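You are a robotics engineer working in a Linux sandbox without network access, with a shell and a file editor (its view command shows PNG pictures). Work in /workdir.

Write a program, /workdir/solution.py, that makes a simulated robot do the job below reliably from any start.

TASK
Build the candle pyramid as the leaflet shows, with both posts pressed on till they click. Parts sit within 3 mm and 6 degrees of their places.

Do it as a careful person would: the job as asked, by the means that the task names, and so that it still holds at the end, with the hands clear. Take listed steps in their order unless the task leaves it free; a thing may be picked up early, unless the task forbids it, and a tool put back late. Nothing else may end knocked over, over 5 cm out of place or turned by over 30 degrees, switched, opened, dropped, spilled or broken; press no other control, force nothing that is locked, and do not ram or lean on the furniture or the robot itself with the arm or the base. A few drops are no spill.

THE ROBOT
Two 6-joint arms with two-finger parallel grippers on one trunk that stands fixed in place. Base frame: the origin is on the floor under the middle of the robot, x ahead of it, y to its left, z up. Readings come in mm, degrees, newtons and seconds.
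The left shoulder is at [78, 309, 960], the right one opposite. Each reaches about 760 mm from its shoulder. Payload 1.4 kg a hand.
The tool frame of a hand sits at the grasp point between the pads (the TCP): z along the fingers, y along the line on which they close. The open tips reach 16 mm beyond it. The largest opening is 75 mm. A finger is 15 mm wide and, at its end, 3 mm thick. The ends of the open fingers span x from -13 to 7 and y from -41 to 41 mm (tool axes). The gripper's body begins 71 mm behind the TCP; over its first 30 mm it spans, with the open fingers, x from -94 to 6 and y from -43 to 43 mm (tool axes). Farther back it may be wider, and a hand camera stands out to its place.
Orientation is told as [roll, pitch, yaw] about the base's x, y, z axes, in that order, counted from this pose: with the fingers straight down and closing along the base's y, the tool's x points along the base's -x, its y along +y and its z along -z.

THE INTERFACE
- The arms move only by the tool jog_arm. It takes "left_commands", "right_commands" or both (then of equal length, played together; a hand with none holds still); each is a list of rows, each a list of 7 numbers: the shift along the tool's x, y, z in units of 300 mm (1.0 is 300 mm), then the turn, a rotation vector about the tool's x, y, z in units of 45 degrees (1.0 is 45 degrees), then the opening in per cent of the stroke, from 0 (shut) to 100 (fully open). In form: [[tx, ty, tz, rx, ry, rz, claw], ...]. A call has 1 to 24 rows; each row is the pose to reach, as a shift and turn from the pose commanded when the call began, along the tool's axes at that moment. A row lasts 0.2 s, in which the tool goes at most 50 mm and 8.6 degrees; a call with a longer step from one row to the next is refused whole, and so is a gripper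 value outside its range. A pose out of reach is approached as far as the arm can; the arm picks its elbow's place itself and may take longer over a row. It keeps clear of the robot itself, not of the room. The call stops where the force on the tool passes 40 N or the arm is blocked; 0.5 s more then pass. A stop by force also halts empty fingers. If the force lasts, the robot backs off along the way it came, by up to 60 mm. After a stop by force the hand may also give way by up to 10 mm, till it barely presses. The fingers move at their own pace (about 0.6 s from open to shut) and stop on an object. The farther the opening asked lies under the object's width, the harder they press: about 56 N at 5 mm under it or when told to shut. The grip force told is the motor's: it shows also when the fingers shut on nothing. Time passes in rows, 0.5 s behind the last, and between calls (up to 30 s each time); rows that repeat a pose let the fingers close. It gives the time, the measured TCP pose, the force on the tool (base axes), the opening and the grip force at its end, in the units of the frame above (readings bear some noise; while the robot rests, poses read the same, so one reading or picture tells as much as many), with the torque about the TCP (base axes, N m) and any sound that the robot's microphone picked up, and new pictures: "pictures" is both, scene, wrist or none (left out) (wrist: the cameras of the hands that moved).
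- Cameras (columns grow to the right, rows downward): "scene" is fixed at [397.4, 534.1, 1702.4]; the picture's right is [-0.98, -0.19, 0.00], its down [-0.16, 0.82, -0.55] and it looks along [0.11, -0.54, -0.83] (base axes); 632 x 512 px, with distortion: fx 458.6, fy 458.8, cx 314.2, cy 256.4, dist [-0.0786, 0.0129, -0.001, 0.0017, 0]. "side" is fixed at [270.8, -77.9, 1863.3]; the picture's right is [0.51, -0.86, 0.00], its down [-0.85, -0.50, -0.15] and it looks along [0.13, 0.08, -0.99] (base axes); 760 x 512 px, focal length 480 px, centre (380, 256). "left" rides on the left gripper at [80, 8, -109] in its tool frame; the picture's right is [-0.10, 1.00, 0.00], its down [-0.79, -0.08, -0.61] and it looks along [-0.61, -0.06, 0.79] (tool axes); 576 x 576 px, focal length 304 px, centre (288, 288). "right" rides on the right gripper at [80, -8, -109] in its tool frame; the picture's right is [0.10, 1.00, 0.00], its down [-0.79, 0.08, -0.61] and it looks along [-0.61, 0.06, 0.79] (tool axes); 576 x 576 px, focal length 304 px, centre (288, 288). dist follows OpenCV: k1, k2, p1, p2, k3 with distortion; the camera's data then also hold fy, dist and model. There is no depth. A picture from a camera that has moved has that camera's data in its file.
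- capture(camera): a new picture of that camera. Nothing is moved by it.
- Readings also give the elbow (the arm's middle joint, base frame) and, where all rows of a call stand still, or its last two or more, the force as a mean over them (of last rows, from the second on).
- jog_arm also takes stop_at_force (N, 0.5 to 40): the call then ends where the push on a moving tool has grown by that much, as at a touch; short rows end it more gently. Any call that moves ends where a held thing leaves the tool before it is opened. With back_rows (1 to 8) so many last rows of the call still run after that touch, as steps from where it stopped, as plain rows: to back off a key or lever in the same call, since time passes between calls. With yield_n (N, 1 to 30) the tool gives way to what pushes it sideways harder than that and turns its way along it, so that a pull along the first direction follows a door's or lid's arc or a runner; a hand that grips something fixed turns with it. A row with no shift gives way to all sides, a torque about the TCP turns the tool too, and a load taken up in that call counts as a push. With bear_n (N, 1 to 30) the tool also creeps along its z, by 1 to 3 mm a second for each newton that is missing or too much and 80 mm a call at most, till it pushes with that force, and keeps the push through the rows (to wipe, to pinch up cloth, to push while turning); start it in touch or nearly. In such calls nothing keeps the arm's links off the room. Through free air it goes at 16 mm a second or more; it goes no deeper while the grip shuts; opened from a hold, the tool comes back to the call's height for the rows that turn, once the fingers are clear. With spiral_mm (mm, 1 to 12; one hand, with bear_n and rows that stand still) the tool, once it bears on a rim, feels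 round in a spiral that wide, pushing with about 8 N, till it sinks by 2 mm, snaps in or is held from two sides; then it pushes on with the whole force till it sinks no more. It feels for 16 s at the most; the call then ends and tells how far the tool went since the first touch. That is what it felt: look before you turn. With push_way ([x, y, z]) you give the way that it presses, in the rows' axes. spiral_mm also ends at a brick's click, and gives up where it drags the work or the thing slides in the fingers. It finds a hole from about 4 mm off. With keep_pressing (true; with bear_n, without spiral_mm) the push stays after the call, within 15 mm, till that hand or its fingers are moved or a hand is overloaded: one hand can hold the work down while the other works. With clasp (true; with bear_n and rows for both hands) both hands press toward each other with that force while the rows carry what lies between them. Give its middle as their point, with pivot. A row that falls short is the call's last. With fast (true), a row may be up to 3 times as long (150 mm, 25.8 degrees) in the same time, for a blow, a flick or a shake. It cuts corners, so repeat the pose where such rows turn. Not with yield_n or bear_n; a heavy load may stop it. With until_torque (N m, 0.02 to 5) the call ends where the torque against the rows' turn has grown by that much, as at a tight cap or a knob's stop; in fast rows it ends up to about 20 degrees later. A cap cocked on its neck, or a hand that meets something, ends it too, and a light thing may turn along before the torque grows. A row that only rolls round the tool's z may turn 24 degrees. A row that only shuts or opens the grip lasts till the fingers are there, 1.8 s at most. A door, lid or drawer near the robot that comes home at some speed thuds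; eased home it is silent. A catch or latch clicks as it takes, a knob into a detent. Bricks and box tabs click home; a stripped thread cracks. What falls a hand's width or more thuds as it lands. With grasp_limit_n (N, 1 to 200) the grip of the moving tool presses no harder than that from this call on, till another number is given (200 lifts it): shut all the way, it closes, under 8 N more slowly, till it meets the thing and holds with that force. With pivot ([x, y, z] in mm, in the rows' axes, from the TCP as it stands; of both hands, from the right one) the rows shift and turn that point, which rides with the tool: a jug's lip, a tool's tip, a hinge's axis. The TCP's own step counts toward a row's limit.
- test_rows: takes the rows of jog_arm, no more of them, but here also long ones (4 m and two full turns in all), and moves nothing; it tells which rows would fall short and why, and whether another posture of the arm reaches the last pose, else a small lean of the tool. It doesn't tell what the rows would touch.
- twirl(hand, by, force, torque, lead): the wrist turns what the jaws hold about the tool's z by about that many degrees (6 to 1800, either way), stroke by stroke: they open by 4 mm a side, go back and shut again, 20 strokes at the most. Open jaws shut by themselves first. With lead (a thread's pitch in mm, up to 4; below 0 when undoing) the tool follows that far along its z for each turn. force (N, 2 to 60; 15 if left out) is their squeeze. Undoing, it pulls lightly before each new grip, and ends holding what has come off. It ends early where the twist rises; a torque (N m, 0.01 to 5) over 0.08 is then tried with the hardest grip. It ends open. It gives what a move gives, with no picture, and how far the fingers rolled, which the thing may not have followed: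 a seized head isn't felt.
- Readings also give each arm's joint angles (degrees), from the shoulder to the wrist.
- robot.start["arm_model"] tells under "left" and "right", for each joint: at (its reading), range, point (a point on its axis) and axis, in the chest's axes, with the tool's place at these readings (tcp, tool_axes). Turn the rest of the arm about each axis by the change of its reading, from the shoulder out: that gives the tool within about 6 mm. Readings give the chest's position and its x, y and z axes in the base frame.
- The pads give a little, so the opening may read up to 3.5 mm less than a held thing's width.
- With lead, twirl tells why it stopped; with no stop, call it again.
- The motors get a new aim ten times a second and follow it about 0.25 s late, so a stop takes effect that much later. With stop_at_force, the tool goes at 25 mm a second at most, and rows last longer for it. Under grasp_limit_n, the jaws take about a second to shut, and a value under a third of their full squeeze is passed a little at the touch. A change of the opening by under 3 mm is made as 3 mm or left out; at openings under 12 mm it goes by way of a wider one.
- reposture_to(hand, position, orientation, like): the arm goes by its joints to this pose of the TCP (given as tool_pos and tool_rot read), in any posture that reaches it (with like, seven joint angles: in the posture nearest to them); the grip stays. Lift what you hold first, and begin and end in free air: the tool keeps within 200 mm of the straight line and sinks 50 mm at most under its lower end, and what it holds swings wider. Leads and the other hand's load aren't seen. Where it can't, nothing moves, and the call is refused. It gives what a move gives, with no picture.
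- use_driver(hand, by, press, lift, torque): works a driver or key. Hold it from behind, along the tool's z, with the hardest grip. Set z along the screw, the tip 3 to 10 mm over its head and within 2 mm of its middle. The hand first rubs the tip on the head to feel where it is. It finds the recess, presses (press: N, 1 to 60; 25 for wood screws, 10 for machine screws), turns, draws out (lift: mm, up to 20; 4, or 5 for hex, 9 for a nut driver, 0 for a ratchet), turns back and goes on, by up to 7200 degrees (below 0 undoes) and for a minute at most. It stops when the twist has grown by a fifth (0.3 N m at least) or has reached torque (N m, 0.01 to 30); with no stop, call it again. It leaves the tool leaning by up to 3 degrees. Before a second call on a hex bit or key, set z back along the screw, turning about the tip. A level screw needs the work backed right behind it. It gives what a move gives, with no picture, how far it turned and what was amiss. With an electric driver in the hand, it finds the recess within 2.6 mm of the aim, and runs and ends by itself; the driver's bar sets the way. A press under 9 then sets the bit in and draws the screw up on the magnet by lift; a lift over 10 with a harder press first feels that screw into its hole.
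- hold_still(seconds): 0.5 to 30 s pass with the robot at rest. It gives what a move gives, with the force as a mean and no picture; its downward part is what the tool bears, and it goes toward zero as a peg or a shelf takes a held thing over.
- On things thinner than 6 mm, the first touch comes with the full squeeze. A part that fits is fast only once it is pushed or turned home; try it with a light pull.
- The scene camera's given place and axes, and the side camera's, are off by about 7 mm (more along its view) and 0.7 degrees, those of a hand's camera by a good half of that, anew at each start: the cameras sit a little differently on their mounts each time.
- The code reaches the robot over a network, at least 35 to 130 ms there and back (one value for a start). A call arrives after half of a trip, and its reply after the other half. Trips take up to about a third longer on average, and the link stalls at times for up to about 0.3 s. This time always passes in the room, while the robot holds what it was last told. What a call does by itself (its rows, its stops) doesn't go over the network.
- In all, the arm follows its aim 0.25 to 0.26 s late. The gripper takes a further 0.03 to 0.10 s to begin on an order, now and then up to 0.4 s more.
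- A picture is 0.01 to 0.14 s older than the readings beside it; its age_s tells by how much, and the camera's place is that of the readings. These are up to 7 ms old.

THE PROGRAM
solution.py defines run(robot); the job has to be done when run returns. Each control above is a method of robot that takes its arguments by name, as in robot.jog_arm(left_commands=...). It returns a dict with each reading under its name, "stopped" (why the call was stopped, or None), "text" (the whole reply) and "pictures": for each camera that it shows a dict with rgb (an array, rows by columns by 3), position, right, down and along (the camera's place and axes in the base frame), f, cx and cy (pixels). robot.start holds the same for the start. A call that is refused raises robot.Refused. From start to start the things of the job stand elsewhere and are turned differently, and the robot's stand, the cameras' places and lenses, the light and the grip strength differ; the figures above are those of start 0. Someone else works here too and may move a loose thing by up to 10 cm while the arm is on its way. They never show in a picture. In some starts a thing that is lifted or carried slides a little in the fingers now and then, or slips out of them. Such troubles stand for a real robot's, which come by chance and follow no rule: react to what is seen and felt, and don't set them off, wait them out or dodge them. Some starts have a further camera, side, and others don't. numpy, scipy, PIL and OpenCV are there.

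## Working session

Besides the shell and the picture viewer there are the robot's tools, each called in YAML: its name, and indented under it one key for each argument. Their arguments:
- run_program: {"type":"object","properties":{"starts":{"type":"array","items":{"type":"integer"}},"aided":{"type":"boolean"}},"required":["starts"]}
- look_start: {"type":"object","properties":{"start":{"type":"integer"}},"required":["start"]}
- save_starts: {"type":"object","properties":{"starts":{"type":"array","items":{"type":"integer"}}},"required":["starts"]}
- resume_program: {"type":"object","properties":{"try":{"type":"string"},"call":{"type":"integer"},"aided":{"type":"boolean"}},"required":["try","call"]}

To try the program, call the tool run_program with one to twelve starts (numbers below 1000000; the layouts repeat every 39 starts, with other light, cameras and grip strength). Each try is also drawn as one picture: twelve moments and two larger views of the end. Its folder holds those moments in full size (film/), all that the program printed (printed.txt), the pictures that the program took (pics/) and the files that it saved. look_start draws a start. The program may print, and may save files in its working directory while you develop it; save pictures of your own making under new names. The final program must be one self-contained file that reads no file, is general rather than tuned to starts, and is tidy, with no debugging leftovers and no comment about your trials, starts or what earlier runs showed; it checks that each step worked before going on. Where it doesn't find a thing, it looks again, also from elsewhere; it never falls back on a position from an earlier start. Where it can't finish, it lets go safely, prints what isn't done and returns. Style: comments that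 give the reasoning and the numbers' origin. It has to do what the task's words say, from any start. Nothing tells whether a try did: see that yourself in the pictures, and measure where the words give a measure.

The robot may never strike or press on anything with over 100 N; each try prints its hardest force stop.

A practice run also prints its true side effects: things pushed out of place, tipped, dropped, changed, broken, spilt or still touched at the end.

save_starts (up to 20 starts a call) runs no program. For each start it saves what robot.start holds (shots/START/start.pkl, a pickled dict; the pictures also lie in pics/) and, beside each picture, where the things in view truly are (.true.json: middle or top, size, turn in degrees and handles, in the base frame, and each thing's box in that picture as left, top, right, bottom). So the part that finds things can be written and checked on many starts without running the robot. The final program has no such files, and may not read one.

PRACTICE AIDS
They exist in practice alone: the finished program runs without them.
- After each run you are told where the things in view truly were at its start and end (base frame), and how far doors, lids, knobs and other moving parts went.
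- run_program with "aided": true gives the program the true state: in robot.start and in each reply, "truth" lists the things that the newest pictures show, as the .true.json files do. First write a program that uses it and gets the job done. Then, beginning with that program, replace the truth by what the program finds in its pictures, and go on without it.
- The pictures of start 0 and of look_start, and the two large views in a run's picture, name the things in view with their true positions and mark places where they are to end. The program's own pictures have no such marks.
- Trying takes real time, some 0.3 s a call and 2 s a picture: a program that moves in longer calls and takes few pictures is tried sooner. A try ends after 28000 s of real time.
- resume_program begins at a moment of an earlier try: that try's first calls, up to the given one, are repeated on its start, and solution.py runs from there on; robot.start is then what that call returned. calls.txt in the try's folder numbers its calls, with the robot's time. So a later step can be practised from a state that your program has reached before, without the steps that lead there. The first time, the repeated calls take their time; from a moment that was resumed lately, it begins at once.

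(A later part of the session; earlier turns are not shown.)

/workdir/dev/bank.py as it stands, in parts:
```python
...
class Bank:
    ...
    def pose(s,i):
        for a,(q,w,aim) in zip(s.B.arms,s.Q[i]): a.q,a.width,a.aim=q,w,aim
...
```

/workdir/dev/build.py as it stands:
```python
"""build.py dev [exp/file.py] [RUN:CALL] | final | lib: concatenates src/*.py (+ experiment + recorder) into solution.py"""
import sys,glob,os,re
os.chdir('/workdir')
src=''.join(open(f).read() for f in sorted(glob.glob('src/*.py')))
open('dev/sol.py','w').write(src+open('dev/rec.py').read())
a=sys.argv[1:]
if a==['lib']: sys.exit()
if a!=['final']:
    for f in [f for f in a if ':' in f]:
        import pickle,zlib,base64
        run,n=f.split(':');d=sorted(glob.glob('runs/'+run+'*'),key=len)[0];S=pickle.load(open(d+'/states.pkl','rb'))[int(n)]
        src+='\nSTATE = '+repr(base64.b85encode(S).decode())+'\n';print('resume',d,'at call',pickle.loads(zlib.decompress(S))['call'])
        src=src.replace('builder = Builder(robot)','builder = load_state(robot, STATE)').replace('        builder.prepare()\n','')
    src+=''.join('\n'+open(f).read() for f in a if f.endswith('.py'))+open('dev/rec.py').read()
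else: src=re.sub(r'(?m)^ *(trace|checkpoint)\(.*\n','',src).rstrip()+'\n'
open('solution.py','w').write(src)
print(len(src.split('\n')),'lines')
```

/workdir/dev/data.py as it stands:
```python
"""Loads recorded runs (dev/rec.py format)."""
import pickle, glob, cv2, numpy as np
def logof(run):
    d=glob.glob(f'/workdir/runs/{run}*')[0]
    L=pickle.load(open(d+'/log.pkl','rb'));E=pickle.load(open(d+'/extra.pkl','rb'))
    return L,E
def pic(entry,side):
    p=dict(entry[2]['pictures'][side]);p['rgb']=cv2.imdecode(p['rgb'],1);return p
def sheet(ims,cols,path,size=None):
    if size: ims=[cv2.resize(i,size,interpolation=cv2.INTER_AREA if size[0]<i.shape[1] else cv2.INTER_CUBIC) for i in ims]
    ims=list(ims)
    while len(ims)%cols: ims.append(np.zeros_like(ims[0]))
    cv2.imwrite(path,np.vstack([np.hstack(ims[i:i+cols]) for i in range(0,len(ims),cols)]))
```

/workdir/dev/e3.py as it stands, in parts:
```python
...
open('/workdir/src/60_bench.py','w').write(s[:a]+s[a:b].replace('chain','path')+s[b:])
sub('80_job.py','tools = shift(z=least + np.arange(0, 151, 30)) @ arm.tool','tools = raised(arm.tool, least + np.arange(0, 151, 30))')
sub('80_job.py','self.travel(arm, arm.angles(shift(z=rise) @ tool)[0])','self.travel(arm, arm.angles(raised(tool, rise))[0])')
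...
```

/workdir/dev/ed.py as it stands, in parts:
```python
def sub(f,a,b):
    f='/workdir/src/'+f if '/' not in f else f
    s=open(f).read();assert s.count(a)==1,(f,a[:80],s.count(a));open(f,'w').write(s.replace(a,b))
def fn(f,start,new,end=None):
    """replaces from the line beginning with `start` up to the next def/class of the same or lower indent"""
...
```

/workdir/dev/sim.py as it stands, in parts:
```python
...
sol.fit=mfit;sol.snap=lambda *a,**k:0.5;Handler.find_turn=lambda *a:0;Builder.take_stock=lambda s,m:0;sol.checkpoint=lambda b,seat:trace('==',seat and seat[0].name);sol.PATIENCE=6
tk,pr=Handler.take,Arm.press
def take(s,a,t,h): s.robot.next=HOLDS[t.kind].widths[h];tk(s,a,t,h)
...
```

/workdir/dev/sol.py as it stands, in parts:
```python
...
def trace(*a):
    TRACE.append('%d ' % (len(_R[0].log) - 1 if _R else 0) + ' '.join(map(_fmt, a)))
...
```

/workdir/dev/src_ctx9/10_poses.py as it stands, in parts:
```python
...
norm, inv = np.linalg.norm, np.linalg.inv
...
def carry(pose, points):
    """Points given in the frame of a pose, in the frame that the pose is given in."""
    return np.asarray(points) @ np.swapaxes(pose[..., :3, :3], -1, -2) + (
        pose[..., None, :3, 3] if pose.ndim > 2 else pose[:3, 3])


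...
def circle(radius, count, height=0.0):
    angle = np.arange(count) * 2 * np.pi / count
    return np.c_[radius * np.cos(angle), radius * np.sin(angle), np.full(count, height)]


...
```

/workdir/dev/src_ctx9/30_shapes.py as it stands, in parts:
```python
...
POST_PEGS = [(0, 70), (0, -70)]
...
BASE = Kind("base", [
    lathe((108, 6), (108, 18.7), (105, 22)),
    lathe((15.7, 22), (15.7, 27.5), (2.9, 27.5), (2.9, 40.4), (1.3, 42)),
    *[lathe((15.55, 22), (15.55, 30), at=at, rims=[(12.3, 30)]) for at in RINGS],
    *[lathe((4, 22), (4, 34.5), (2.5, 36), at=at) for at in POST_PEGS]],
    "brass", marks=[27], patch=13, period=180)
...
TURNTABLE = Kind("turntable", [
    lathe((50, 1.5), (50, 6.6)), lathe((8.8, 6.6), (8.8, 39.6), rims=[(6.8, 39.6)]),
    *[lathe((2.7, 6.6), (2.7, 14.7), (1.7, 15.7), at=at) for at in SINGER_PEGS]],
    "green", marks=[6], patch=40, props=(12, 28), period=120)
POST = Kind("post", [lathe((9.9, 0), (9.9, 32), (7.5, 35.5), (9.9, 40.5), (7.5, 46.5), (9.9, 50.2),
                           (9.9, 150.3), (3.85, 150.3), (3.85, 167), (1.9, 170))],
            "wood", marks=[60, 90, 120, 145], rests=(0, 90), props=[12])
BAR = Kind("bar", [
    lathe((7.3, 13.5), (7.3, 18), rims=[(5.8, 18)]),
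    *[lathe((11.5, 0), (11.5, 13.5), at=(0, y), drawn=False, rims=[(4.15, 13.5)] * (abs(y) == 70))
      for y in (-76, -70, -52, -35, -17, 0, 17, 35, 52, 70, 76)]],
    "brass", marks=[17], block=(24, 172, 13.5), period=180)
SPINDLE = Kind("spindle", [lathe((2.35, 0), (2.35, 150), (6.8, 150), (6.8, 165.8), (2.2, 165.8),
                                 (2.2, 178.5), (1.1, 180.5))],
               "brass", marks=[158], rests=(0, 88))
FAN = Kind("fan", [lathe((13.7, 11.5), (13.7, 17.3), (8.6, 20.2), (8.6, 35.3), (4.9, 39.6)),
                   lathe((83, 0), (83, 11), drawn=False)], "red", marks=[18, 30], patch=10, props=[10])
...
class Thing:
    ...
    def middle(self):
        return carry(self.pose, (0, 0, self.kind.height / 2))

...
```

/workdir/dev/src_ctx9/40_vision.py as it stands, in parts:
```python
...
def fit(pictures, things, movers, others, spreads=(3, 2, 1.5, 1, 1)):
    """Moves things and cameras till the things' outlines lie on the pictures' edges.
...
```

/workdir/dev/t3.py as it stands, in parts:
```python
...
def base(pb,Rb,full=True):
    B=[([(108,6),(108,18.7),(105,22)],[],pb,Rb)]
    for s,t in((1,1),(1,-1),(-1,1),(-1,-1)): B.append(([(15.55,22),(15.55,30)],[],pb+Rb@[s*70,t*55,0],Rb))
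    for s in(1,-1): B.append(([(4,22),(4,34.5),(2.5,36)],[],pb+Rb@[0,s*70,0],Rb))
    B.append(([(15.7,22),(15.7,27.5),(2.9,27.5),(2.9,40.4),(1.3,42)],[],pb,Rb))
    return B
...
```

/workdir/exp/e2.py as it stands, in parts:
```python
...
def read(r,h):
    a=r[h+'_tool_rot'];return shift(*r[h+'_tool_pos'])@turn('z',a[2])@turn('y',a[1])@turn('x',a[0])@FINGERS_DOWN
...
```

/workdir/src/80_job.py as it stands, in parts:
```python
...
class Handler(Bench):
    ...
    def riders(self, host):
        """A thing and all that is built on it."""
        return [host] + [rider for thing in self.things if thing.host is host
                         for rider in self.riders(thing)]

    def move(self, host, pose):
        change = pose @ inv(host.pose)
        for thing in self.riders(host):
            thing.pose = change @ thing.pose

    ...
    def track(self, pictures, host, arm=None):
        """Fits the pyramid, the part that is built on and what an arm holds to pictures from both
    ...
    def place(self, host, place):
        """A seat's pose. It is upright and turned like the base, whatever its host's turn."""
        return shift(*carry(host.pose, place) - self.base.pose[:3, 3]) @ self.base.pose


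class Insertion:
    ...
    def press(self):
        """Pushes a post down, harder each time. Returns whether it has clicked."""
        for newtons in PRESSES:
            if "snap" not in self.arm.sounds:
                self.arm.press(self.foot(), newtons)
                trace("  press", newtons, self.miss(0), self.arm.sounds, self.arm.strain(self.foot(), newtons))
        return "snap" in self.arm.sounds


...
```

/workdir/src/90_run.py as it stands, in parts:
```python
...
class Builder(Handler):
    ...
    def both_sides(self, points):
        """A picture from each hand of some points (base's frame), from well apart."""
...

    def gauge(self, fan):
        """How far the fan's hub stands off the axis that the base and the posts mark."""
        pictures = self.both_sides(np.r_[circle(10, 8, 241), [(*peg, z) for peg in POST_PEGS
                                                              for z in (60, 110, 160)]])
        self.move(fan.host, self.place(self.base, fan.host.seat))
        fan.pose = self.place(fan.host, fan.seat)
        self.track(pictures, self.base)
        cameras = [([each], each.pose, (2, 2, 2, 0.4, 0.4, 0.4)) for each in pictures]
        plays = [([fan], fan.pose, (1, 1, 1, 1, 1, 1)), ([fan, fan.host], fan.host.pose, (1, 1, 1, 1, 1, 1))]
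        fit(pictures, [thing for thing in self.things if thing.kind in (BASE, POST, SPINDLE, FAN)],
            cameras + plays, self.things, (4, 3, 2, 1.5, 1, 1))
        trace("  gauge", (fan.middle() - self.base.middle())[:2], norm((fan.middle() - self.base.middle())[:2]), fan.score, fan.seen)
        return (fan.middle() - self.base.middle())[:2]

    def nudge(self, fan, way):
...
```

```bash
cd /workdir; cat dev/r22.py; cat dev/rp.py; ls runs | tail -12; df -h /workdir | tail -1
```

```text
"""fan offset measured in the pictures after release (A) and of the review (B), against truth"""
from rp import *
import glob
from data import sheet
np.set_printoptions(precision=1,suppress=True,linewidth=200)
out=[];ims=[]
for d in sorted(glob.glob('/workdir/runs/03[5-7]_*')+glob.glob('/workdir/runs/04[0-9]_*')):
    run=os.path.basename(d)
    try: tr=open(d+'/trace.txt').read()
    except Exception: continue
    if '== None' not in tr: continue
    cps=[int(l.split()[0]) for l in tr.split('\n') if ' == ' in l];S=[]
    def prep(M):
        if not hasattr(M,'t0'): M.t0=M.Handler.track
        def tr(s,pictures,host,arm=None):
            M.t0(s,pictures,host,arm)
            S.append((M.R.i,[copy.copy(p) for p in pictures],[copy.copy(t) for t in s.things],arm is not None))
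        M.Handler.track=tr
    M=rp(run,cps[-2],10000,prep=prep,callers=())
    rows=[]
    for i,P,T,held in S:
        if held: continue
        Tr={t['name']:t for t in M.L[-1][2]['truth']};tb=Tr['pyramid base'];base=T[0]
        y=tb['yaw']+90;y+=round((M.bearing(base.pose[:,0])-y)/180)*180
        true={n:M.carry(M.turn('z',-y),np.subtract(Tr[n]['centre'],tb['centre']))[:2] for n in('fan wheel','cross bar','spindle')}
        K=lambda n:[t for t in T if t.kind.name==n]
        frame=K('base')+K('post');fan,sp,bar=K('fan')[0],K('spindle')[0],K('bar')[0]
        fan.pose=base.pose@M.shift(z=213);sp.pose=base.pose@M.shift(z=47.5);bar.pose=base.pose@M.shift(z=172.3)@M.turn('z',0)
        mv=[([p],p.pose,(3,3,3,.5,.5,.5)) for p in P]+[([fan],fan.pose,(3,3,.5,1,1,1)),([sp,fan],sp.pose,(.7,.7,.3,1,1,1)),([bar],bar.pose,(1,1,.3,.1,.1,1))]
        M.fit0(P,frame+[fan,sp,bar],mv,T,(3,2,1.5,1,1))
        rel=lambda t,z:M.carry(M.inv(base.pose)@t.pose,(0,0,z))[:2]
        rows.append((rel(fan,19.5),rel(bar,9),rel(sp,90),rel(sp,184),true['fan wheel'],true['cross bar'],true['spindle'],(fan.seen,sp.seen)))
        if len(out) in(20,30): ims+=[draw(M,p,frame+[fan,sp,bar],T,None,380,30) for p in P]
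    out.append(rows);print(run,*['|fan %s sp %s n%s'%(r[0],r[3],tuple(map(int,r[7]))) for r in rows],'true',rows[-1][4],flush=True)
pickle.dump(out,open('/tmp/r22.pkl','wb'));sheet(ims,4,'/workdir/v/x.png')
"""rp(run, call, upto, cur=False): replays build() from the checkpoint at or before `call`; cur=True uses the current source."""
import os;os.environ['OPENBLAS_NUM_THREADS']='1'
from replay import *
import io,contextlib,zlib
_L={}
def log(run):
    if run not in _L: _L.clear();_L[run]=pickle.load(open(folder(run)+'/log.pkl','rb'))
    return _L[run]
def module(path):
    M=types.ModuleType('m');sys.modules['m']=M;exec(compile(open(path).read(),path,'exec'),M.__dict__);M.FITS=[];return M
def offset(d):
    S=pickle.load(open(d+'/states.pkl','rb'));n=min(S,default=None);return 0 if n is None else pickle.loads(zlib.decompress(S[n]))['call']-n
_M={}
def rp(run,call,upto,cur=False,prep=None,callers=('track','locate','sits','follow_load'),go=True):
    d=folder(run);L=log(run);path='/workdir/dev/sol.py' if cur else d+'/solution.py'
    key=open(path).read()
    if key not in _M: _M[key]=module(path);_M[key].fit0=_M[key].fit
    M=_M[key];M.FITS=[];M.TRACE.clear();M.L=L;M.R=R=Fake(L,upto,d,offset(d));M._R[:]=[R];M.LIMIT=(1e9,99)
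    def fit(pictures,things,movers,others,*a,**k):
        r=M.fit0(pictures,things,movers,others,*a,**k);c=sys._getframe(1).f_code.co_name
        if callers is None or c in callers: M.FITS.append((R.i,c,[copy.copy(p) for p in pictures],[copy.copy(t) for t in things],[copy.copy(t) for t in others if t not in things]))
        return r
    M.fit=fit
    if prep: prep(M)
    if call==0: M.B=M.Builder(R)
    else:
        S=pickle.load(open(d+'/states.pkl','rb'));n=max(k for k in S if k<=call);R.i=n;R.log=[0]*(n+1);M.B=M.load_state(R,S[n])
    if go:
        try:
            with contextlib.redirect_stdout(io.StringIO()):
                if call==0: getattr(M.B,'prepare',M.B.survey)()
                M.B.build()
        except End as e: M.end=str(e)
    return M
def tiles(M,fits,size=240,pad=25,whole=False,tag=''):
    ims=[]
    for i,c,P,T,O in fits:
        for p in P:
            im=draw(M,p,T,O,None if whole else T[-1],size,pad);cv2.putText(im,f'{tag} {i} {c[:4]} {T[-1].score:.2f} n{T[-1].seen}',(3,14),0,.45,(255,255,255),1,cv2.LINE_AA);ims.append(im)
    return ims
038_start0
039_start0
040_start284
040_start293
040_start294
040_start296
040_start299
040_start302
040_start304
040_start306
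040_start307
040_start308
/dev/vda        252G   12G   70G  15% /
```

```bash
cd /workdir/dev; cat > /tmp/e.py <<'EOF'
from ed import *
fn('90_run.py','    def gauge(','''    def gauge(self, fan):
        """How far, and which way, the fan's hub stands off the axis of the base and its posts."""
        posts = [(*peg, z) for peg in POST_PEGS for z in (60, 110, 160)]
        pictures = self.both_sides(np.r_[circle(10, 8, 241), posts])
        self.move(fan.host, self.place(self.base, fan.host.seat))
        fan.pose = self.place(fan.host, fan.seat)
        self.track(pictures, self.base)
        cameras = [([each], each.pose, (2, 2, 2, 0.4, 0.4, 0.4)) for each in pictures]
        plays = [(self.riders(thing), thing.pose, np.ones(6)) for thing in (fan, fan.host)]
        fit(pictures, [thing for thing in self.things if thing.kind in (BASE, POST, SPINDLE, FAN)],
            cameras + plays, self.things, (4, 3, 2, 1.5, 1, 1))
        trace("  gauge", carry(inv(self.base.pose), fan.middle()), fan.score, fan.seen, fan.host.seen)
        return self.base.pose[:3, :2] @ carry(inv(self.base.pose), fan.middle())[:2]
''')
sub('80_job.py','''self.arm.sounds


    def run(''','''self.arm.sounds

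    def run(''')
s=open('sim.py').read().replace('Handler.take','Handler.grasp');open('sim.py','w').write(s)
EOF
python /tmp/e.py; cd ..; cat > exp/cen.py <<'EOF'
STEPS = [s for s in STEPS if s[0] in (TURNTABLE, POST, BAR, SPINDLE, FAN)]
LIMIT = (3400, 4)
def _centre(self, fan):
    rng = np.random.default_rng(int(self.base.pose[0, 3] * 100))
    def g(tag):
        o = self.gauge(fan)
        T = {t['name']: np.array(t['centre']) for r in self.robot.log[-2:] for t in r[2].get('truth', [])}
        T.update({t['name']: np.array(t['centre']) for t in self.robot.log[-1][2].get('truth', [])})
        trace('GAUGE', tag, o, norm(o), *[(T[n] - T['pyramid base'])[:2] * 1.0 if n in T and 'pyramid base' in T else None for n in ('fan wheel', 'cross bar', 'spindle')])
        return o
    o = g('first')
    for i in range(3):
        if norm(o) < 2.2:
            a = rng.uniform(0, 7); self.nudge(fan, 4.5 * np.array([np.cos(a), np.sin(a), 0]) - o); o = g('spoil')
        beyond = (0.6, 1.2, 1.9)[(i + int(self.base.pose[0, 3])) % 3]
        self.nudge(fan, -o * (1 + beyond / norm(o))); o = g('fix%.1f' % beyond)
Builder.centre = _centre
EOF
python dev/build.py dev exp/cen.py; cd dev; timeout 500 python sim.py 36 38 2>&1 | tail -20
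```

```text
2059 lines
Traceback (most recent call last):
  File "/workdir/dev/sim.py", line 34, in <module>
    tk,pr=Handler.take,Arm.press
          ^^^^^^^^^^^^
AttributeError: type object 'Handler' has no attribute 'take'Traceback (most recent call last):
  File "/tmp/e.py", line 1, in <module>
    from ed import *
ModuleNotFoundError: No module named 'ed'
```

```bash
cd /workdir/dev; PYTHONPATH=. python /tmp/e.py; cd ..; python dev/build.py dev exp/cen.py; cd dev; timeout 500 python sim.py 36 38 2>&1 | tail -20
```

```text
2058 lines
36 OK [441. 110.] 79 |cup 1 1 1 1 |tur 0 |sin 10* 4 1 1 |can 0 <locate candle seen 49> 0 <locate candle seen 48> 0 <locate candle seen 48> 0 |pos 2(40)s20 1(28)s12 |bar 1(28) |spi 3(56) |fan 0(20) <sits candle seen 48> <sits fan seen 0> calls 655 cpu 38
38 OK [482. -85.] 93 |cup 10* 1 1 1 1 |tur 0 |sin 0 0 0 |can 0 <locate candle seen 47> 1 <locate candle seen 44> <locate candle seen 49> 1 <locate candle seen 47> 0 <locate candle seen 48> |pos 1(32)s15 1(32)s14 |bar 1(16) |spi 1(40) |fan 2(44) <sits fan seen 0> calls 637 cpu 31
```

run_program:
  starts: [284,293,294,296,299,302,306,308,309,311]
  aided: true

```text
start 284: the program ran to its end; ended at 855 s after 441 calls; force stops 0; side effects: none; picture: runs/041_start284/film.png
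truly, at the start (base frame, mm): pyramid base middle [330.0, 58.0, 761.0], turned 83.0 degrees; brass candle cup middle [311.0, 443.0, 762.0], turned 26.0 degrees; pyramid candle middle [354.0, 415.0, 786.0], turned -90.0 degrees; brass candle cup middle [255.0, 351.0, 762.0], turned 10.0 degrees; pyramid candle middle [353.0, 355.0, 786.0], turned -90.0 degrees; brass candle cup middle [249.0, 290.0, 762.0], turned -65.0 degrees; pyramid candle middle [353.0, 295.0, 786.0], turned -90.0 degrees; brass candle cup middle [283.0, 235.0, 762.0], turned -90.0 degrees; pyramid candle middle [353.0, 235.0, 786.0], turned -90.0 degrees; turntable middle [302.0, -147.0, 769.0], turned -90.0 degrees; carol singer middle [348.0, -310.0, 775.0], turned 139.0 degrees; carol singer middle [232.0, -336.0, 766.0], turned 19.0 degrees; carol singer middle [459.0, -106.0, 775.0], turned 107.0 degrees; cross bar middle [415.0, -183.0, 758.0], turned 93.0 degrees; spindle middle [500.0, -286.0, 839.0], turned -90.0 degrees; fan wheel middle [478.0, 324.0, 768.0], turned -90.0 degrees
truly, at the end (base frame, mm): pyramid base middle [330.0, 58.0, 761.0], turned 83.0 degrees; brass candle cup middle [311.0, 443.0, 762.0], turned 26.0 degrees; pyramid candle middle [354.0, 415.0, 786.0], turned -90.0 degrees; brass candle cup middle [255.0, 351.0, 762.0], turned 10.0 degrees; pyramid candle middle [353.0, 355.0, 786.0], turned -90.0 degrees; brass candle cup middle [249.0, 290.0, 762.0], turned -65.0 degrees; pyramid candle middle [353.0, 295.0, 786.0], turned -90.0 degrees; brass candle cup middle [283.0, 235.0, 762.0], turned -90.0 degrees; pyramid candle middle [353.0, 235.0, 786.0], turned -90.0 degrees; turntable middle [330.0, 58.0, 788.0], turned -73.0 degrees; carol singer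 middle [348.0, -310.0, 775.0], turned 139.0 degrees; carol singer middle [232.0, -336.0, 766.0], turned 19.0 degrees; carol singer middle [459.0, -106.0, 775.0], turned 107.0 degrees; cross bar middle [330.0, 59.0, 921.0], turned 83.0 degrees; spindle middle [330.0, 59.0, 878.0], turned -32.0 degrees; fan wheel middle [331.0, 60.0, 972.0], turned -130.0 degrees
The candle pyramid is built.
441 JUDGE worst 2.2 BAD brass candle cup off 325 tilt 0; BAD brass candle cup off 231 tilt 0; BAD brass candle cup off 170 tilt 0; BAD brass candle cu
calls 442 pics 121 real 1329 cpu 146

start 293: the program ran to its end; ended at 943 s after 475 calls; force stops 0; side effects: none; picture: runs/041_start293/film.png
truly, at the start (base frame, mm): pyramid base middle [476.0, -69.0, 761.0], turned -90.0 degrees; brass candle cup middle [279.0, 262.0, 753.0], turned -75.0 degrees; pyramid candle middle [395.0, 265.0, 786.0], turned -90.0 degrees; brass candle cup middle [417.0, 335.0, 753.0], turned 30.0 degrees; pyramid candle middle [395.0, 205.0, 786.0], turned -90.0 degrees; brass candle cup middle [293.0, 154.0, 762.0], turned 171.0 degrees; pyramid candle middle [395.0, 145.0, 786.0], turned -90.0 degrees; brass candle cup middle [304.0, 78.0, 762.0], turned 25.0 degrees; pyramid candle middle [395.0, 85.0, 786.0], turned -90.0 degrees; turntable middle [374.0, -302.0, 769.0], turned 92.0 degrees; carol singer middle [292.0, -463.0, 775.0], turned 60.0 degrees; carol singer middle [507.0, -267.0, 775.0], turned 57.0 degrees; carol singer middle [481.0, -509.0, 750.0], turned 3.0 degrees; cross bar middle [455.0, -355.0, 758.0], turned -90.0 degrees; spindle middle [550.0, -436.0, 839.0], turned -90.0 degrees; fan wheel middle [520.0, 175.0, 768.0], turned -90.0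 degrees
truly, at the end (base frame, mm): pyramid base middle [477.0, -68.0, 761.0], turned -90.0 degrees; brass candle cup middle [279.0, 262.0, 753.0], turned -75.0 degrees; pyramid candle middle [395.0, 265.0, 786.0], turned -90.0 degrees; brass candle cup middle [417.0, 335.0, 753.0], turned 30.0 degrees; pyramid candle middle [395.0, 205.0, 786.0], turned -90.0 degrees; brass candle cup middle [293.0, 154.0, 762.0], turned 171.0 degrees; pyramid candle middle [395.0, 145.0, 786.0], turned -90.0 degrees; brass candle cup middle [304.0, 78.0, 762.0], turned 25.0 degrees; pyramid candle middle [395.0, 85.0, 786.0], turned -90.0 degrees; turntable middle [477.0, -69.0, 788.0], turned 114.0 degrees; carol singer middle [292.0, -463.0, 775.0], turned 60.0 degrees; carol singer middle [507.0, -267.0, 775.0], turned 57.0 degrees; carol singer middle [481.0, -509.0, 750.0], turned 3.0 degrees; cross bar middle [477.0, -68.0, 921.0], turned -91.0 degrees; spindle middle [477.0, -68.0, 878.0], turned -45.0 degrees; fan wheel middle [478.0, -66.0, 972.0], turned -71.0 degrees
Looking again, as the right arm stopped: the bar has slipped out.
The candle pyramid is built.
475 JUDGE worst 2.2 BAD brass candle cup off 304 tilt 0; BAD brass candle cup off 349 tilt 0; BAD brass candle cup off 203 tilt 0; BAD brass candle cu
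calls 476 pics 139 real 1402 cpu 169

start 294: the program ran to its end; ended at 1001 s after 497 calls; force stops 0; side effects: none; picture: runs/041_start294/film.png
truly, at the start (base frame, mm): pyramid base middle [457.0, 21.0, 761.0], turned -92.0 degrees; brass candle cup middle [325.0, 365.0, 762.0], turned -90.0 degrees; pyramid candle middle [395.0, 365.0, 786.0], turned -90.0 degrees; brass candle cup middle [352.0, 290.0, 762.0], turned -70.0 degrees; pyramid candle middle [395.0, 305.0, 786.0], turned -90.0 degrees; brass candle cup middle [357.0, 182.0, 762.0], turned -93.0 degrees; pyramid candle middle [395.0, 245.0, 786.0], turned -90.0 degrees; brass candle cup middle [298.0, 142.0, 753.0], turned 16.0 degrees; pyramid candle middle [395.0, 185.0, 786.0], turned -90.0 degrees; turntable middle [338.0, -195.0, 769.0], turned 166.0 degrees; carol singer middle [285.0, -314.0, 775.0], turned 4.0 degrees; carol singer middle [377.0, -389.0, 766.0], turned -59.0 degrees; carol singer middle [323.0, -308.0, 775.0], turned 55.0 degrees; cross bar middle [430.0, -245.0, 758.0], turned -88.0 degrees; spindle middle [528.0, -323.0, 839.0], turned -88.0 degrees; fan wheel middle [520.0, 275.0, 768.0], turned -90.0 degrees
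truly, at the end (base frame, mm): pyramid base middle [457.0, 21.0, 761.0], turned -92.0 degrees; brass candle cup middle [325.0, 365.0, 762.0], turned -90.0 degrees; pyramid candle middle [395.0, 365.0, 786.0], turned -90.0 degrees; brass candle cup middle [352.0, 290.0, 762.0], turned -70.0 degrees; pyramid candle middle [395.0, 305.0, 786.0], turned -90.0 degrees; brass candle cup middle [357.0, 182.0, 762.0], turned -93.0 degrees; pyramid candle middle [395.0, 245.0, 786.0], turned -90.0 degrees; brass candle cup middle [298.0, 142.0, 753.0], turned 16.0 degrees; pyramid candle middle [395.0, 185.0, 786.0], turned -90.0 degrees; turntable middle [457.0, 21.0, 788.0], turned -177.0 degrees; carol singer middle [285.0, -314.0, 775.0], turned 4.0 degrees; carol singer middle [377.0, -389.0, 766.0], turned -59.0 degrees; carol singer middle [323.0, -308.0, 775.0], turned 55.0 degrees; cross bar middle [458.0, 21.0, 921.0], turned 88.0 degrees; spindle middle [458.0, 21.0, 878.0], turned -42.0 degrees; fan wheel middle [459.0, 21.0, 972.0], turned -116.0 degrees
Looking again, as the bar is not where it was.
The candle pyramid is built.
497 JUDGE worst 2.0 BAD brass candle cup off 294 tilt 0; BAD brass candle cup off 215 tilt 0; BAD brass candle cup off 109 tilt 0; BAD brass candle cu
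calls 498 pics 144 real 1458 cpu 150

start 296: the program ran to its end; ended at 888 s after 452 calls; force stops 0; side effects: none; picture: runs/041_start296/film.png
truly, at the start (base frame, mm): pyramid base middle [517.0, 124.0, 761.0], turned -176.0 degrees; brass candle cup middle [371.0, 402.0, 762.0], turned 115.0 degrees; pyramid candle middle [456.0, 465.0, 786.0], turned -89.0 degrees; brass candle cup middle [326.0, 304.0, 753.0], turned -177.0 degrees; pyramid candle middle [457.0, 405.0, 786.0], turned -89.0 degrees; brass candle cup middle [338.0, 150.0, 753.0], turned 59.0 degrees; pyramid candle middle [458.0, 345.0, 786.0], turned -89.0 degrees; brass candle cup middle [396.0, 343.0, 762.0], turned -172.0 degrees; pyramid candle middle [459.0, 285.0, 786.0], turned -89.0 degrees; turntable middle [402.0, -97.0, 769.0], turned -90.0 degrees; carol singer middle [462.0, -205.0, 775.0], turned -75.0 degrees; carol singer middle [550.0, -288.0, 766.0], turned 116.0 degrees; carol singer middle [356.0, -10.0, 766.0], turned 102.0 degrees; cross bar middle [505.0, -155.0, 758.0], turned -90.0 degrees; spindle middle [600.0, -236.0, 839.0], turned -90.0 degrees; fan wheel middle [583.0, 377.0, 768.0], turned -89.0 degrees
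truly, at the end (base frame, mm): pyramid base middle [517.0, 124.0, 761.0], turned -176.0 degrees; brass candle cup middle [371.0, 402.0, 762.0], turned 115.0 degrees; pyramid candle middle [456.0, 465.0, 786.0], turned -89.0 degrees; brass candle cup middle [326.0, 304.0, 753.0], turned -177.0 degrees; pyramid candle middle [457.0, 405.0, 786.0], turned -89.0 degrees; brass candle cup middle [338.0, 150.0, 753.0], turned 59.0 degrees; pyramid candle middle [458.0, 345.0, 786.0], turned -89.0 degrees; brass candle cup middle [396.0, 343.0, 762.0], turned -172.0 degrees; pyramid candle middle [459.0, 285.0, 786.0], turned -89.0 degrees; turntable middle [517.0, 124.0, 788.0], turned -68.0 degrees; carol singer middle [462.0, -205.0, 775.0], turned -75.0 degrees; carol singer middle [550.0, -288.0, 766.0], turned 116.0 degrees; carol singer middle [356.0, -10.0, 766.0], turned 102.0 degrees; cross bar middle [517.0, 124.0, 921.0], turned 4.0 degrees; spindle middle [518.0, 124.0, 878.0], turned -48.0 degrees; fan wheel middle [518.0, 124.0, 972.0], turned -168.0 degrees
The candle pyramid is built.
452 JUDGE worst 1.0 BAD brass candle cup off 229 tilt 0; BAD brass candle cup off 175 tilt 0; BAD brass candle cup off 128 tilt 0; BAD brass candle cu
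calls 453 pics 127 real 1252 cpu 124

start 299: the program ran to its end; ended at 864 s after 444 calls; force stops 0; side effects: none; picture: runs/041_start299/film.png
truly, at the start (base frame, mm): pyramid base middle [473.0, 1.0, 761.0], turned -173.0 degrees; brass candle cup middle [387.0, 347.0, 762.0], turned 3.0 degrees; pyramid candle middle [446.0, 363.0, 786.0], turned -86.0 degrees; brass candle cup middle [381.0, 298.0, 762.0], turned -86.0 degrees; pyramid candle middle [451.0, 303.0, 786.0], turned -86.0 degrees; brass candle cup middle [386.0, 238.0, 762.0], turned -86.0 degrees; pyramid candle middle [455.0, 243.0, 786.0], turned -86.0 degrees; brass candle cup middle [390.0, 178.0, 762.0], turned -86.0 degrees; pyramid candle middle [460.0, 183.0, 786.0], turned -86.0 degrees; turntable middle [402.0, -197.0, 769.0], turned -90.0 degrees; carol singer middle [370.0, -290.0, 775.0], turned -90.0 degrees; carol singer middle [509.0, -389.0, 766.0], turned 39.0 degrees; carol singer middle [409.0, -313.0, 775.0], turned 140.0 degrees; cross bar middle [505.0, -255.0, 758.0], turned -90.0 degrees; spindle middle [600.0, -336.0, 839.0], turned -90.0 degrees; fan wheel middle [578.0, 283.0, 768.0], turned -86.0 degrees
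truly, at the end (base frame, mm): pyramid base middle [473.0, 1.0, 761.0], turned -173.0 degrees; brass candle cup middle [387.0, 347.0, 762.0], turned 3.0 degrees; pyramid candle middle [446.0, 363.0, 786.0], turned -86.0 degrees; brass candle cup middle [381.0, 298.0, 762.0], turned -86.0 degrees; pyramid candle middle [451.0, 303.0, 786.0], turned -86.0 degrees; brass candle cup middle [386.0, 238.0, 762.0], turned -86.0 degrees; pyramid candle middle [455.0, 243.0, 786.0], turned -86.0 degrees; brass candle cup middle [390.0, 178.0, 762.0], turned -86.0 degrees; pyramid candle middle [460.0, 183.0, 786.0], turned -86.0 degrees; turntable middle [473.0, 1.0, 788.0], turned -65.0 degrees; carol singer middle [370.0, -290.0, 775.0], turned -90.0 degrees; carol singer middle [509.0, -389.0, 766.0], turned 39.0 degrees; carol singer middle [409.0, -313.0, 775.0], turned 140.0 degrees; cross bar middle [474.0, 1.0, 921.0], turned 7.0 degrees; spindle middle [474.0, 0.0, 878.0], turned -49.0 degrees; fan wheel middle [475.0, -1.0, 972.0], turned -70.0 degrees
The candle pyramid is built.
444 JUDGE worst 2.8 BAD brass candle cup off 284 tilt 0; BAD brass candle cup off 236 tilt 0; BAD brass candle cup off 176 tilt 0; BAD brass candle cu
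calls 445 pics 121 real 1265 cpu 106

start 302: the program ran to its end; ended at 862 s after 446 calls; force stops 0; side effects: none; picture: runs/041_start302/film.png
truly, at the start (base frame, mm): pyramid base middle [424.0, 107.0, 761.0], turned -93.0 degrees; brass candle cup middle [298.0, 472.0, 762.0], turned 129.0 degrees; pyramid candle middle [345.0, 465.0, 786.0], turned -90.0 degrees; brass candle cup middle [275.0, 405.0, 762.0], turned -90.0 degrees; pyramid candle middle [345.0, 405.0, 786.0], turned -90.0 degrees; brass candle cup middle [252.0, 198.0, 753.0], turned 81.0 degrees; pyramid candle middle [345.0, 345.0, 786.0], turned -90.0 degrees; brass candle cup middle [273.0, 345.0, 762.0], turned 132.0 degrees; pyramid candle middle [345.0, 285.0, 786.0], turned -90.0 degrees; turntable middle [302.0, -97.0, 769.0], turned -90.0 degrees; carol singer middle [421.0, -288.0, 766.0], turned -138.0 degrees; carol singer middle [442.0, -91.0, 775.0], turned -104.0 degrees; carol singer middle [287.0, -239.0, 775.0], turned 108.0 degrees; cross bar middle [404.0, -138.0, 758.0], turned -91.0 degrees; spindle middle [500.0, -236.0, 839.0], turned -90.0 degrees; fan wheel middle [470.0, 375.0, 768.0], turned -90.0 degrees
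truly, at the end (base frame, mm): pyramid base middle [424.0, 107.0, 761.0], turned -93.0 degrees; brass candle cup middle [298.0, 472.0, 762.0], turned 129.0 degrees; pyramid candle middle [345.0, 465.0, 786.0], turned -90.0 degrees; brass candle cup middle [275.0, 405.0, 762.0], turned -90.0 degrees; pyramid candle middle [345.0, 405.0, 786.0], turned -90.0 degrees; brass candle cup middle [252.0, 198.0, 753.0], turned 81.0 degrees; pyramid candle middle [345.0, 345.0, 786.0], turned -90.0 degrees; brass candle cup middle [273.0, 345.0, 762.0], turned 132.0 degrees; pyramid candle middle [345.0, 285.0, 786.0], turned -90.0 degrees; turntable middle [424.0, 107.0, 788.0], turned -58.0 degrees; carol singer middle [421.0, -288.0, 766.0], turned -138.0 degrees; carol singer middle [442.0, -91.0, 775.0], turned -104.0 degrees; carol singer middle [287.0, -239.0, 775.0], turned 108.0 degrees; cross bar middle [425.0, 108.0, 921.0], turned -93.0 degrees; spindle middle [425.0, 108.0, 878.0], turned -52.0 degrees; fan wheel middle [426.0, 110.0, 972.0], turned -126.0 degrees
The candle pyramid is built.
446 JUDGE worst 1.4 BAD brass candle cup off 312 tilt 0; BAD brass candle cup off 253 tilt 0; BAD brass candle cup off 112 tilt 0; BAD brass candle cu
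calls 447 pics 123 real 1309 cpu 128

start 306: the program ran to its end; ended at 952 s after 470 calls; force stops 0; side effects: none; picture: runs/041_start306/film.png
truly, at the start (base frame, mm): pyramid base middle [460.0, 110.0, 761.0], turned -90.0 degrees; brass candle cup middle [333.0, 463.0, 762.0], turned -88.0 degrees; pyramid candle middle [403.0, 465.0, 786.0], turned -88.0 degrees; brass candle cup middle [317.0, 394.0, 762.0], turned -39.0 degrees; pyramid candle middle [405.0, 405.0, 786.0], turned -88.0 degrees; brass candle cup middle [477.0, 283.0, 762.0], turned -129.0 degrees; pyramid candle middle [407.0, 345.0, 786.0], turned -88.0 degrees; brass candle cup middle [303.0, 188.0, 753.0], turned 167.0 degrees; pyramid candle middle [409.0, 285.0, 786.0], turned -88.0 degrees; turntable middle [308.0, -105.0, 769.0], turned -154.0 degrees; carol singer middle [470.0, -25.0, 766.0], turned -114.0 degrees; carol singer middle [408.0, -49.0, 775.0], turned 84.0 degrees; carol singer middle [406.0, -288.0, 766.0], turned -133.0 degrees; cross bar middle [455.0, -155.0, 758.0], turned -90.0 degrees; spindle middle [550.0, -236.0, 839.0], turned -90.0 degrees; fan wheel middle [530.0, 433.0, 768.0], turned 4.0 degrees
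truly, at the end (base frame, mm): pyramid base middle [460.0, 110.0, 761.0], turned -90.0 degrees; brass candle cup middle [333.0, 463.0, 762.0], turned -88.0 degrees; pyramid candle middle [403.0, 465.0, 786.0], turned -88.0 degrees; brass candle cup middle [317.0, 394.0, 762.0], turned -39.0 degrees; pyramid candle middle [405.0, 405.0, 786.0], turned -88.0 degrees; brass candle cup middle [477.0, 283.0, 762.0], turned -129.0 degrees; pyramid candle middle [407.0, 345.0, 786.0], turned -88.0 degrees; brass candle cup middle [303.0, 188.0, 753.0], turned 167.0 degrees; pyramid candle middle [409.0, 285.0, 786.0], turned -88.0 degrees; turntable middle [460.0, 110.0, 788.0], turned -114.0 degrees; carol singer middle [470.0, -25.0, 766.0], turned -114.0 degrees; carol singer middle [408.0, -49.0, 775.0], turned 84.0 degrees; carol singer middle [406.0, -288.0, 766.0], turned -133.0 degrees; cross bar middle [459.0, 110.0, 921.0], turned -90.0 degrees; spindle middle [459.0, 111.0, 878.0], turned -52.0 degrees; fan wheel middle [458.0, 111.0, 972.0], turned -30.0 degrees
Looking again, as the fingers missed the bar.
The candle pyramid is built.
470 JUDGE worst 2.2 BAD brass candle cup off 304 tilt 0; BAD brass candle cup off 241 tilt 0; BAD brass candle cup off 130 tilt 0; BAD brass candle cu
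calls 471 pics 137 real 1277 cpu 115

start 308: the program ran to its end; ended at 1356 s after 657 calls; force stops 0; side effects: none; picture: runs/041_start308/film.png
truly, at the start (base frame, mm): pyramid base middle [527.0, 60.0, 761.0], turned -100.0 degrees; brass candle cup middle [413.0, 457.0, 753.0], turned -70.0 degrees; pyramid candle middle [445.0, 415.0, 786.0], turned -90.0 degrees; brass candle cup middle [351.0, 431.0, 762.0], turned -120.0 degrees; pyramid candle middle [445.0, 355.0, 786.0], turned -90.0 degrees; brass candle cup middle [375.0, 295.0, 762.0], turned -90.0 degrees; pyramid candle middle [445.0, 295.0, 786.0], turned -90.0 degrees; brass candle cup middle [364.0, 192.0, 753.0], turned -102.0 degrees; pyramid candle middle [445.0, 235.0, 786.0], turned -90.0 degrees; turntable middle [346.0, -180.0, 769.0], turned 96.0 degrees; carol singer middle [548.0, -266.0, 775.0], turned -78.0 degrees; carol singer middle [364.0, -270.0, 775.0], turned -61.0 degrees; carol singer middle [493.0, -336.0, 766.0], turned 113.0 degrees; cross bar middle [505.0, -205.0, 758.0], turned -90.0 degrees; spindle middle [600.0, -286.0, 839.0], turned -90.0 degrees; fan wheel middle [570.0, 325.0, 768.0], turned -90.0 degrees
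truly, at the end (base frame, mm): pyramid base middle [527.0, 60.0, 761.0], turned -100.0 degrees; brass candle cup middle [413.0, 457.0, 753.0], turned -70.0 degrees; pyramid candle middle [445.0, 415.0, 786.0], turned -90.0 degrees; brass candle cup middle [351.0, 431.0, 762.0], turned -120.0 degrees; pyramid candle middle [445.0, 355.0, 786.0], turned -90.0 degrees; brass candle cup middle [375.0, 295.0, 762.0], turned -90.0 degrees; pyramid candle middle [445.0, 295.0, 786.0], turned -90.0 degrees; brass candle cup middle [364.0, 192.0, 753.0], turned -102.0 degrees; pyramid candle middle [445.0, 235.0, 786.0], turned -90.0 degrees; turntable middle [527.0, 59.0, 788.0], turned 129.0 degrees; carol singer middle [548.0, -266.0, 775.0], turned -78.0 degrees; carol singer middle [364.0, -270.0, 775.0], turned -61.0 degrees; carol singer middle [493.0, -336.0, 766.0], turned 113.0 degrees; cross bar middle [527.0, 59.0, 921.0], turned -100.0 degrees; spindle middle [528.0, 59.0, 878.0], turned -47.0 degrees; fan wheel middle [528.0, 59.0, 972.0], turned -160.0 degrees
Looking again, as the fingers missed the bar.
Looking again, as the fan is not where it was.
The candle pyramid is built.
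657 JUDGE worst 1.4 BAD brass candle cup off 336 tilt 0; BAD brass candle cup off 327 tilt 0; BAD brass candle cup off 193 tilt 0; BAD brass candle cu
calls 658 pics 185 real 1751 cpu 172

start 309: the program ran to its end; ended at 887 s after 459 calls; force stops 0; side effects: none; picture: runs/041_start309/film.png
truly, at the start (base frame, mm): pyramid base middle [441.0, 110.0, 761.0], turned -11.0 degrees; brass candle cup middle [268.0, 489.0, 762.0], turned 52.0 degrees; pyramid candle middle [345.0, 465.0, 786.0], turned -90.0 degrees; brass candle cup middle [300.0, 396.0, 762.0], turned -170.0 degrees; pyramid candle middle [345.0, 405.0, 786.0], turned -90.0 degrees; brass candle cup middle [247.0, 174.0, 753.0], turned 169.0 degrees; pyramid candle middle [345.0, 345.0, 786.0], turned -90.0 degrees; brass candle cup middle [249.0, 242.0, 757.0], turned -168.0 degrees; pyramid candle middle [345.0, 285.0, 786.0], turned -90.0 degrees; turntable middle [256.0, -103.0, 769.0], turned -178.0 degrees; carol singer middle [227.0, -245.0, 766.0], turned -171.0 degrees; carol singer middle [274.0, -212.0, 775.0], turned -77.0 degrees; carol singer middle [341.0, -323.0, 749.0], turned -178.0 degrees; cross bar middle [433.0, -174.0, 758.0], turned 122.0 degrees; spindle middle [512.0, -237.0, 839.0], turned -90.0 degrees; fan wheel middle [469.0, 397.0, 768.0], turned -104.0 degrees
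truly, at the end (base frame, mm): pyramid base middle [441.0, 110.0, 761.0], turned -11.0 degrees; brass candle cup middle [268.0, 489.0, 762.0], turned 52.0 degrees; pyramid candle middle [345.0, 465.0, 786.0], turned -90.0 degrees; brass candle cup middle [300.0, 396.0, 762.0], turned -170.0 degrees; pyramid candle middle [345.0, 405.0, 786.0], turned -90.0 degrees; brass candle cup middle [247.0, 174.0, 753.0], turned 169.0 degrees; pyramid candle middle [345.0, 345.0, 786.0], turned -90.0 degrees; brass candle cup middle [249.0, 242.0, 757.0], turned -168.0 degrees; pyramid candle middle [345.0, 285.0, 786.0], turned -90.0 degrees; turntable middle [441.0, 111.0, 788.0], turned -142.0 degrees; carol singer middle [227.0, -245.0, 766.0], turned -171.0 degrees; carol singer middle [274.0, -212.0, 775.0], turned -77.0 degrees; carol singer middle [341.0, -323.0, 749.0], turned -178.0 degrees; cross bar middle [441.0, 110.0, 921.0], turned 170.0 degrees; spindle middle [441.0, 111.0, 878.0], turned -46.0 degrees; fan wheel middle [440.0, 111.0, 972.0], turned -145.0 degrees
The candle pyramid is built.
459 JUDGE worst 1.4 BAD brass candle cup off 328 tilt 0; BAD brass candle cup off 230 tilt 0; BAD brass candle cup off 156 tilt 0; BAD brass candle cu
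calls 460 pics 135 real 1333 cpu 150

start 311: the program ran to its end; ended at 884 s after 455 calls; force stops 0; side effects: none; picture: runs/041_start311/film.png
truly, at the start (base frame, mm): pyramid base middle [482.0, -85.0, 761.0], turned 3.0 degrees; brass candle cup middle [422.0, 269.0, 762.0], turned -178.0 degrees; pyramid candle middle [459.0, 266.0, 786.0], turned -91.0 degrees; brass candle cup middle [321.0, 226.0, 755.0], turned -125.0 degrees; pyramid candle middle [458.0, 206.0, 786.0], turned -91.0 degrees; brass candle cup middle [387.0, 148.0, 762.0], turned -91.0 degrees; pyramid candle middle [457.0, 146.0, 786.0], turned -91.0 degrees; brass candle cup middle [361.0, 69.0, 762.0], turned -128.0 degrees; pyramid candle middle [456.0, 86.0, 786.0], turned -91.0 degrees; turntable middle [373.0, -305.0, 769.0], turned -11.0 degrees; carol singer middle [491.0, -237.0, 775.0], turned 70.0 degrees; carol singer middle [467.0, -421.0, 775.0], turned 4.0 degrees; carol singer middle [468.0, -287.0, 775.0], turned 123.0 degrees; cross bar middle [506.0, -353.0, 758.0], turned -91.0 degrees; spindle middle [600.0, -437.0, 839.0], turned -91.0 degrees; fan wheel middle [656.0, 233.0, 768.0], turned -3.0 degrees
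truly, at the end (base frame, mm): pyramid base middle [482.0, -85.0, 761.0], turned 3.0 degrees; brass candle cup middle [422.0, 269.0, 762.0], turned -178.0 degrees; pyramid candle middle [459.0, 266.0, 786.0], turned -91.0 degrees; brass candle cup middle [321.0, 226.0, 755.0], turned -125.0 degrees; pyramid candle middle [458.0, 206.0, 786.0], turned -91.0 degrees; brass candle cup middle [387.0, 148.0, 762.0], turned -91.0 degrees; pyramid candle middle [457.0, 146.0, 786.0], turned -91.0 degrees; brass candle cup middle [361.0, 69.0, 762.0], turned -128.0 degrees; pyramid candle middle [456.0, 86.0, 786.0], turned -91.0 degrees; turntable middle [482.0, -85.0, 788.0], turned 15.0 degrees; carol singer middle [491.0, -237.0, 775.0], turned 70.0 degrees; carol singer middle [467.0, -421.0, 775.0], turned 4.0 degrees; carol singer middle [468.0, -288.0, 775.0], turned 123.0 degrees; cross bar middle [482.0, -85.0, 921.0], turned 3.0 degrees; spindle middle [481.0, -86.0, 878.0], turned -43.0 degrees; fan wheel middle [480.0, -87.0, 972.0], turned -31.0 degrees
Looking again, as the right arm stopped: stopped in row 7 (right hand): the held thing left the tool; the commanded pose is now the measured one.
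The candle pyramid is built.
455 JUDGE worst 2.8 BAD brass candle cup off 287 tilt 0; BAD brass candle cup off 265 tilt 116; BAD brass candle cup off 170 tilt 0; BAD brass candle 
calls 456 pics 129 real 1285 cpu 115
```

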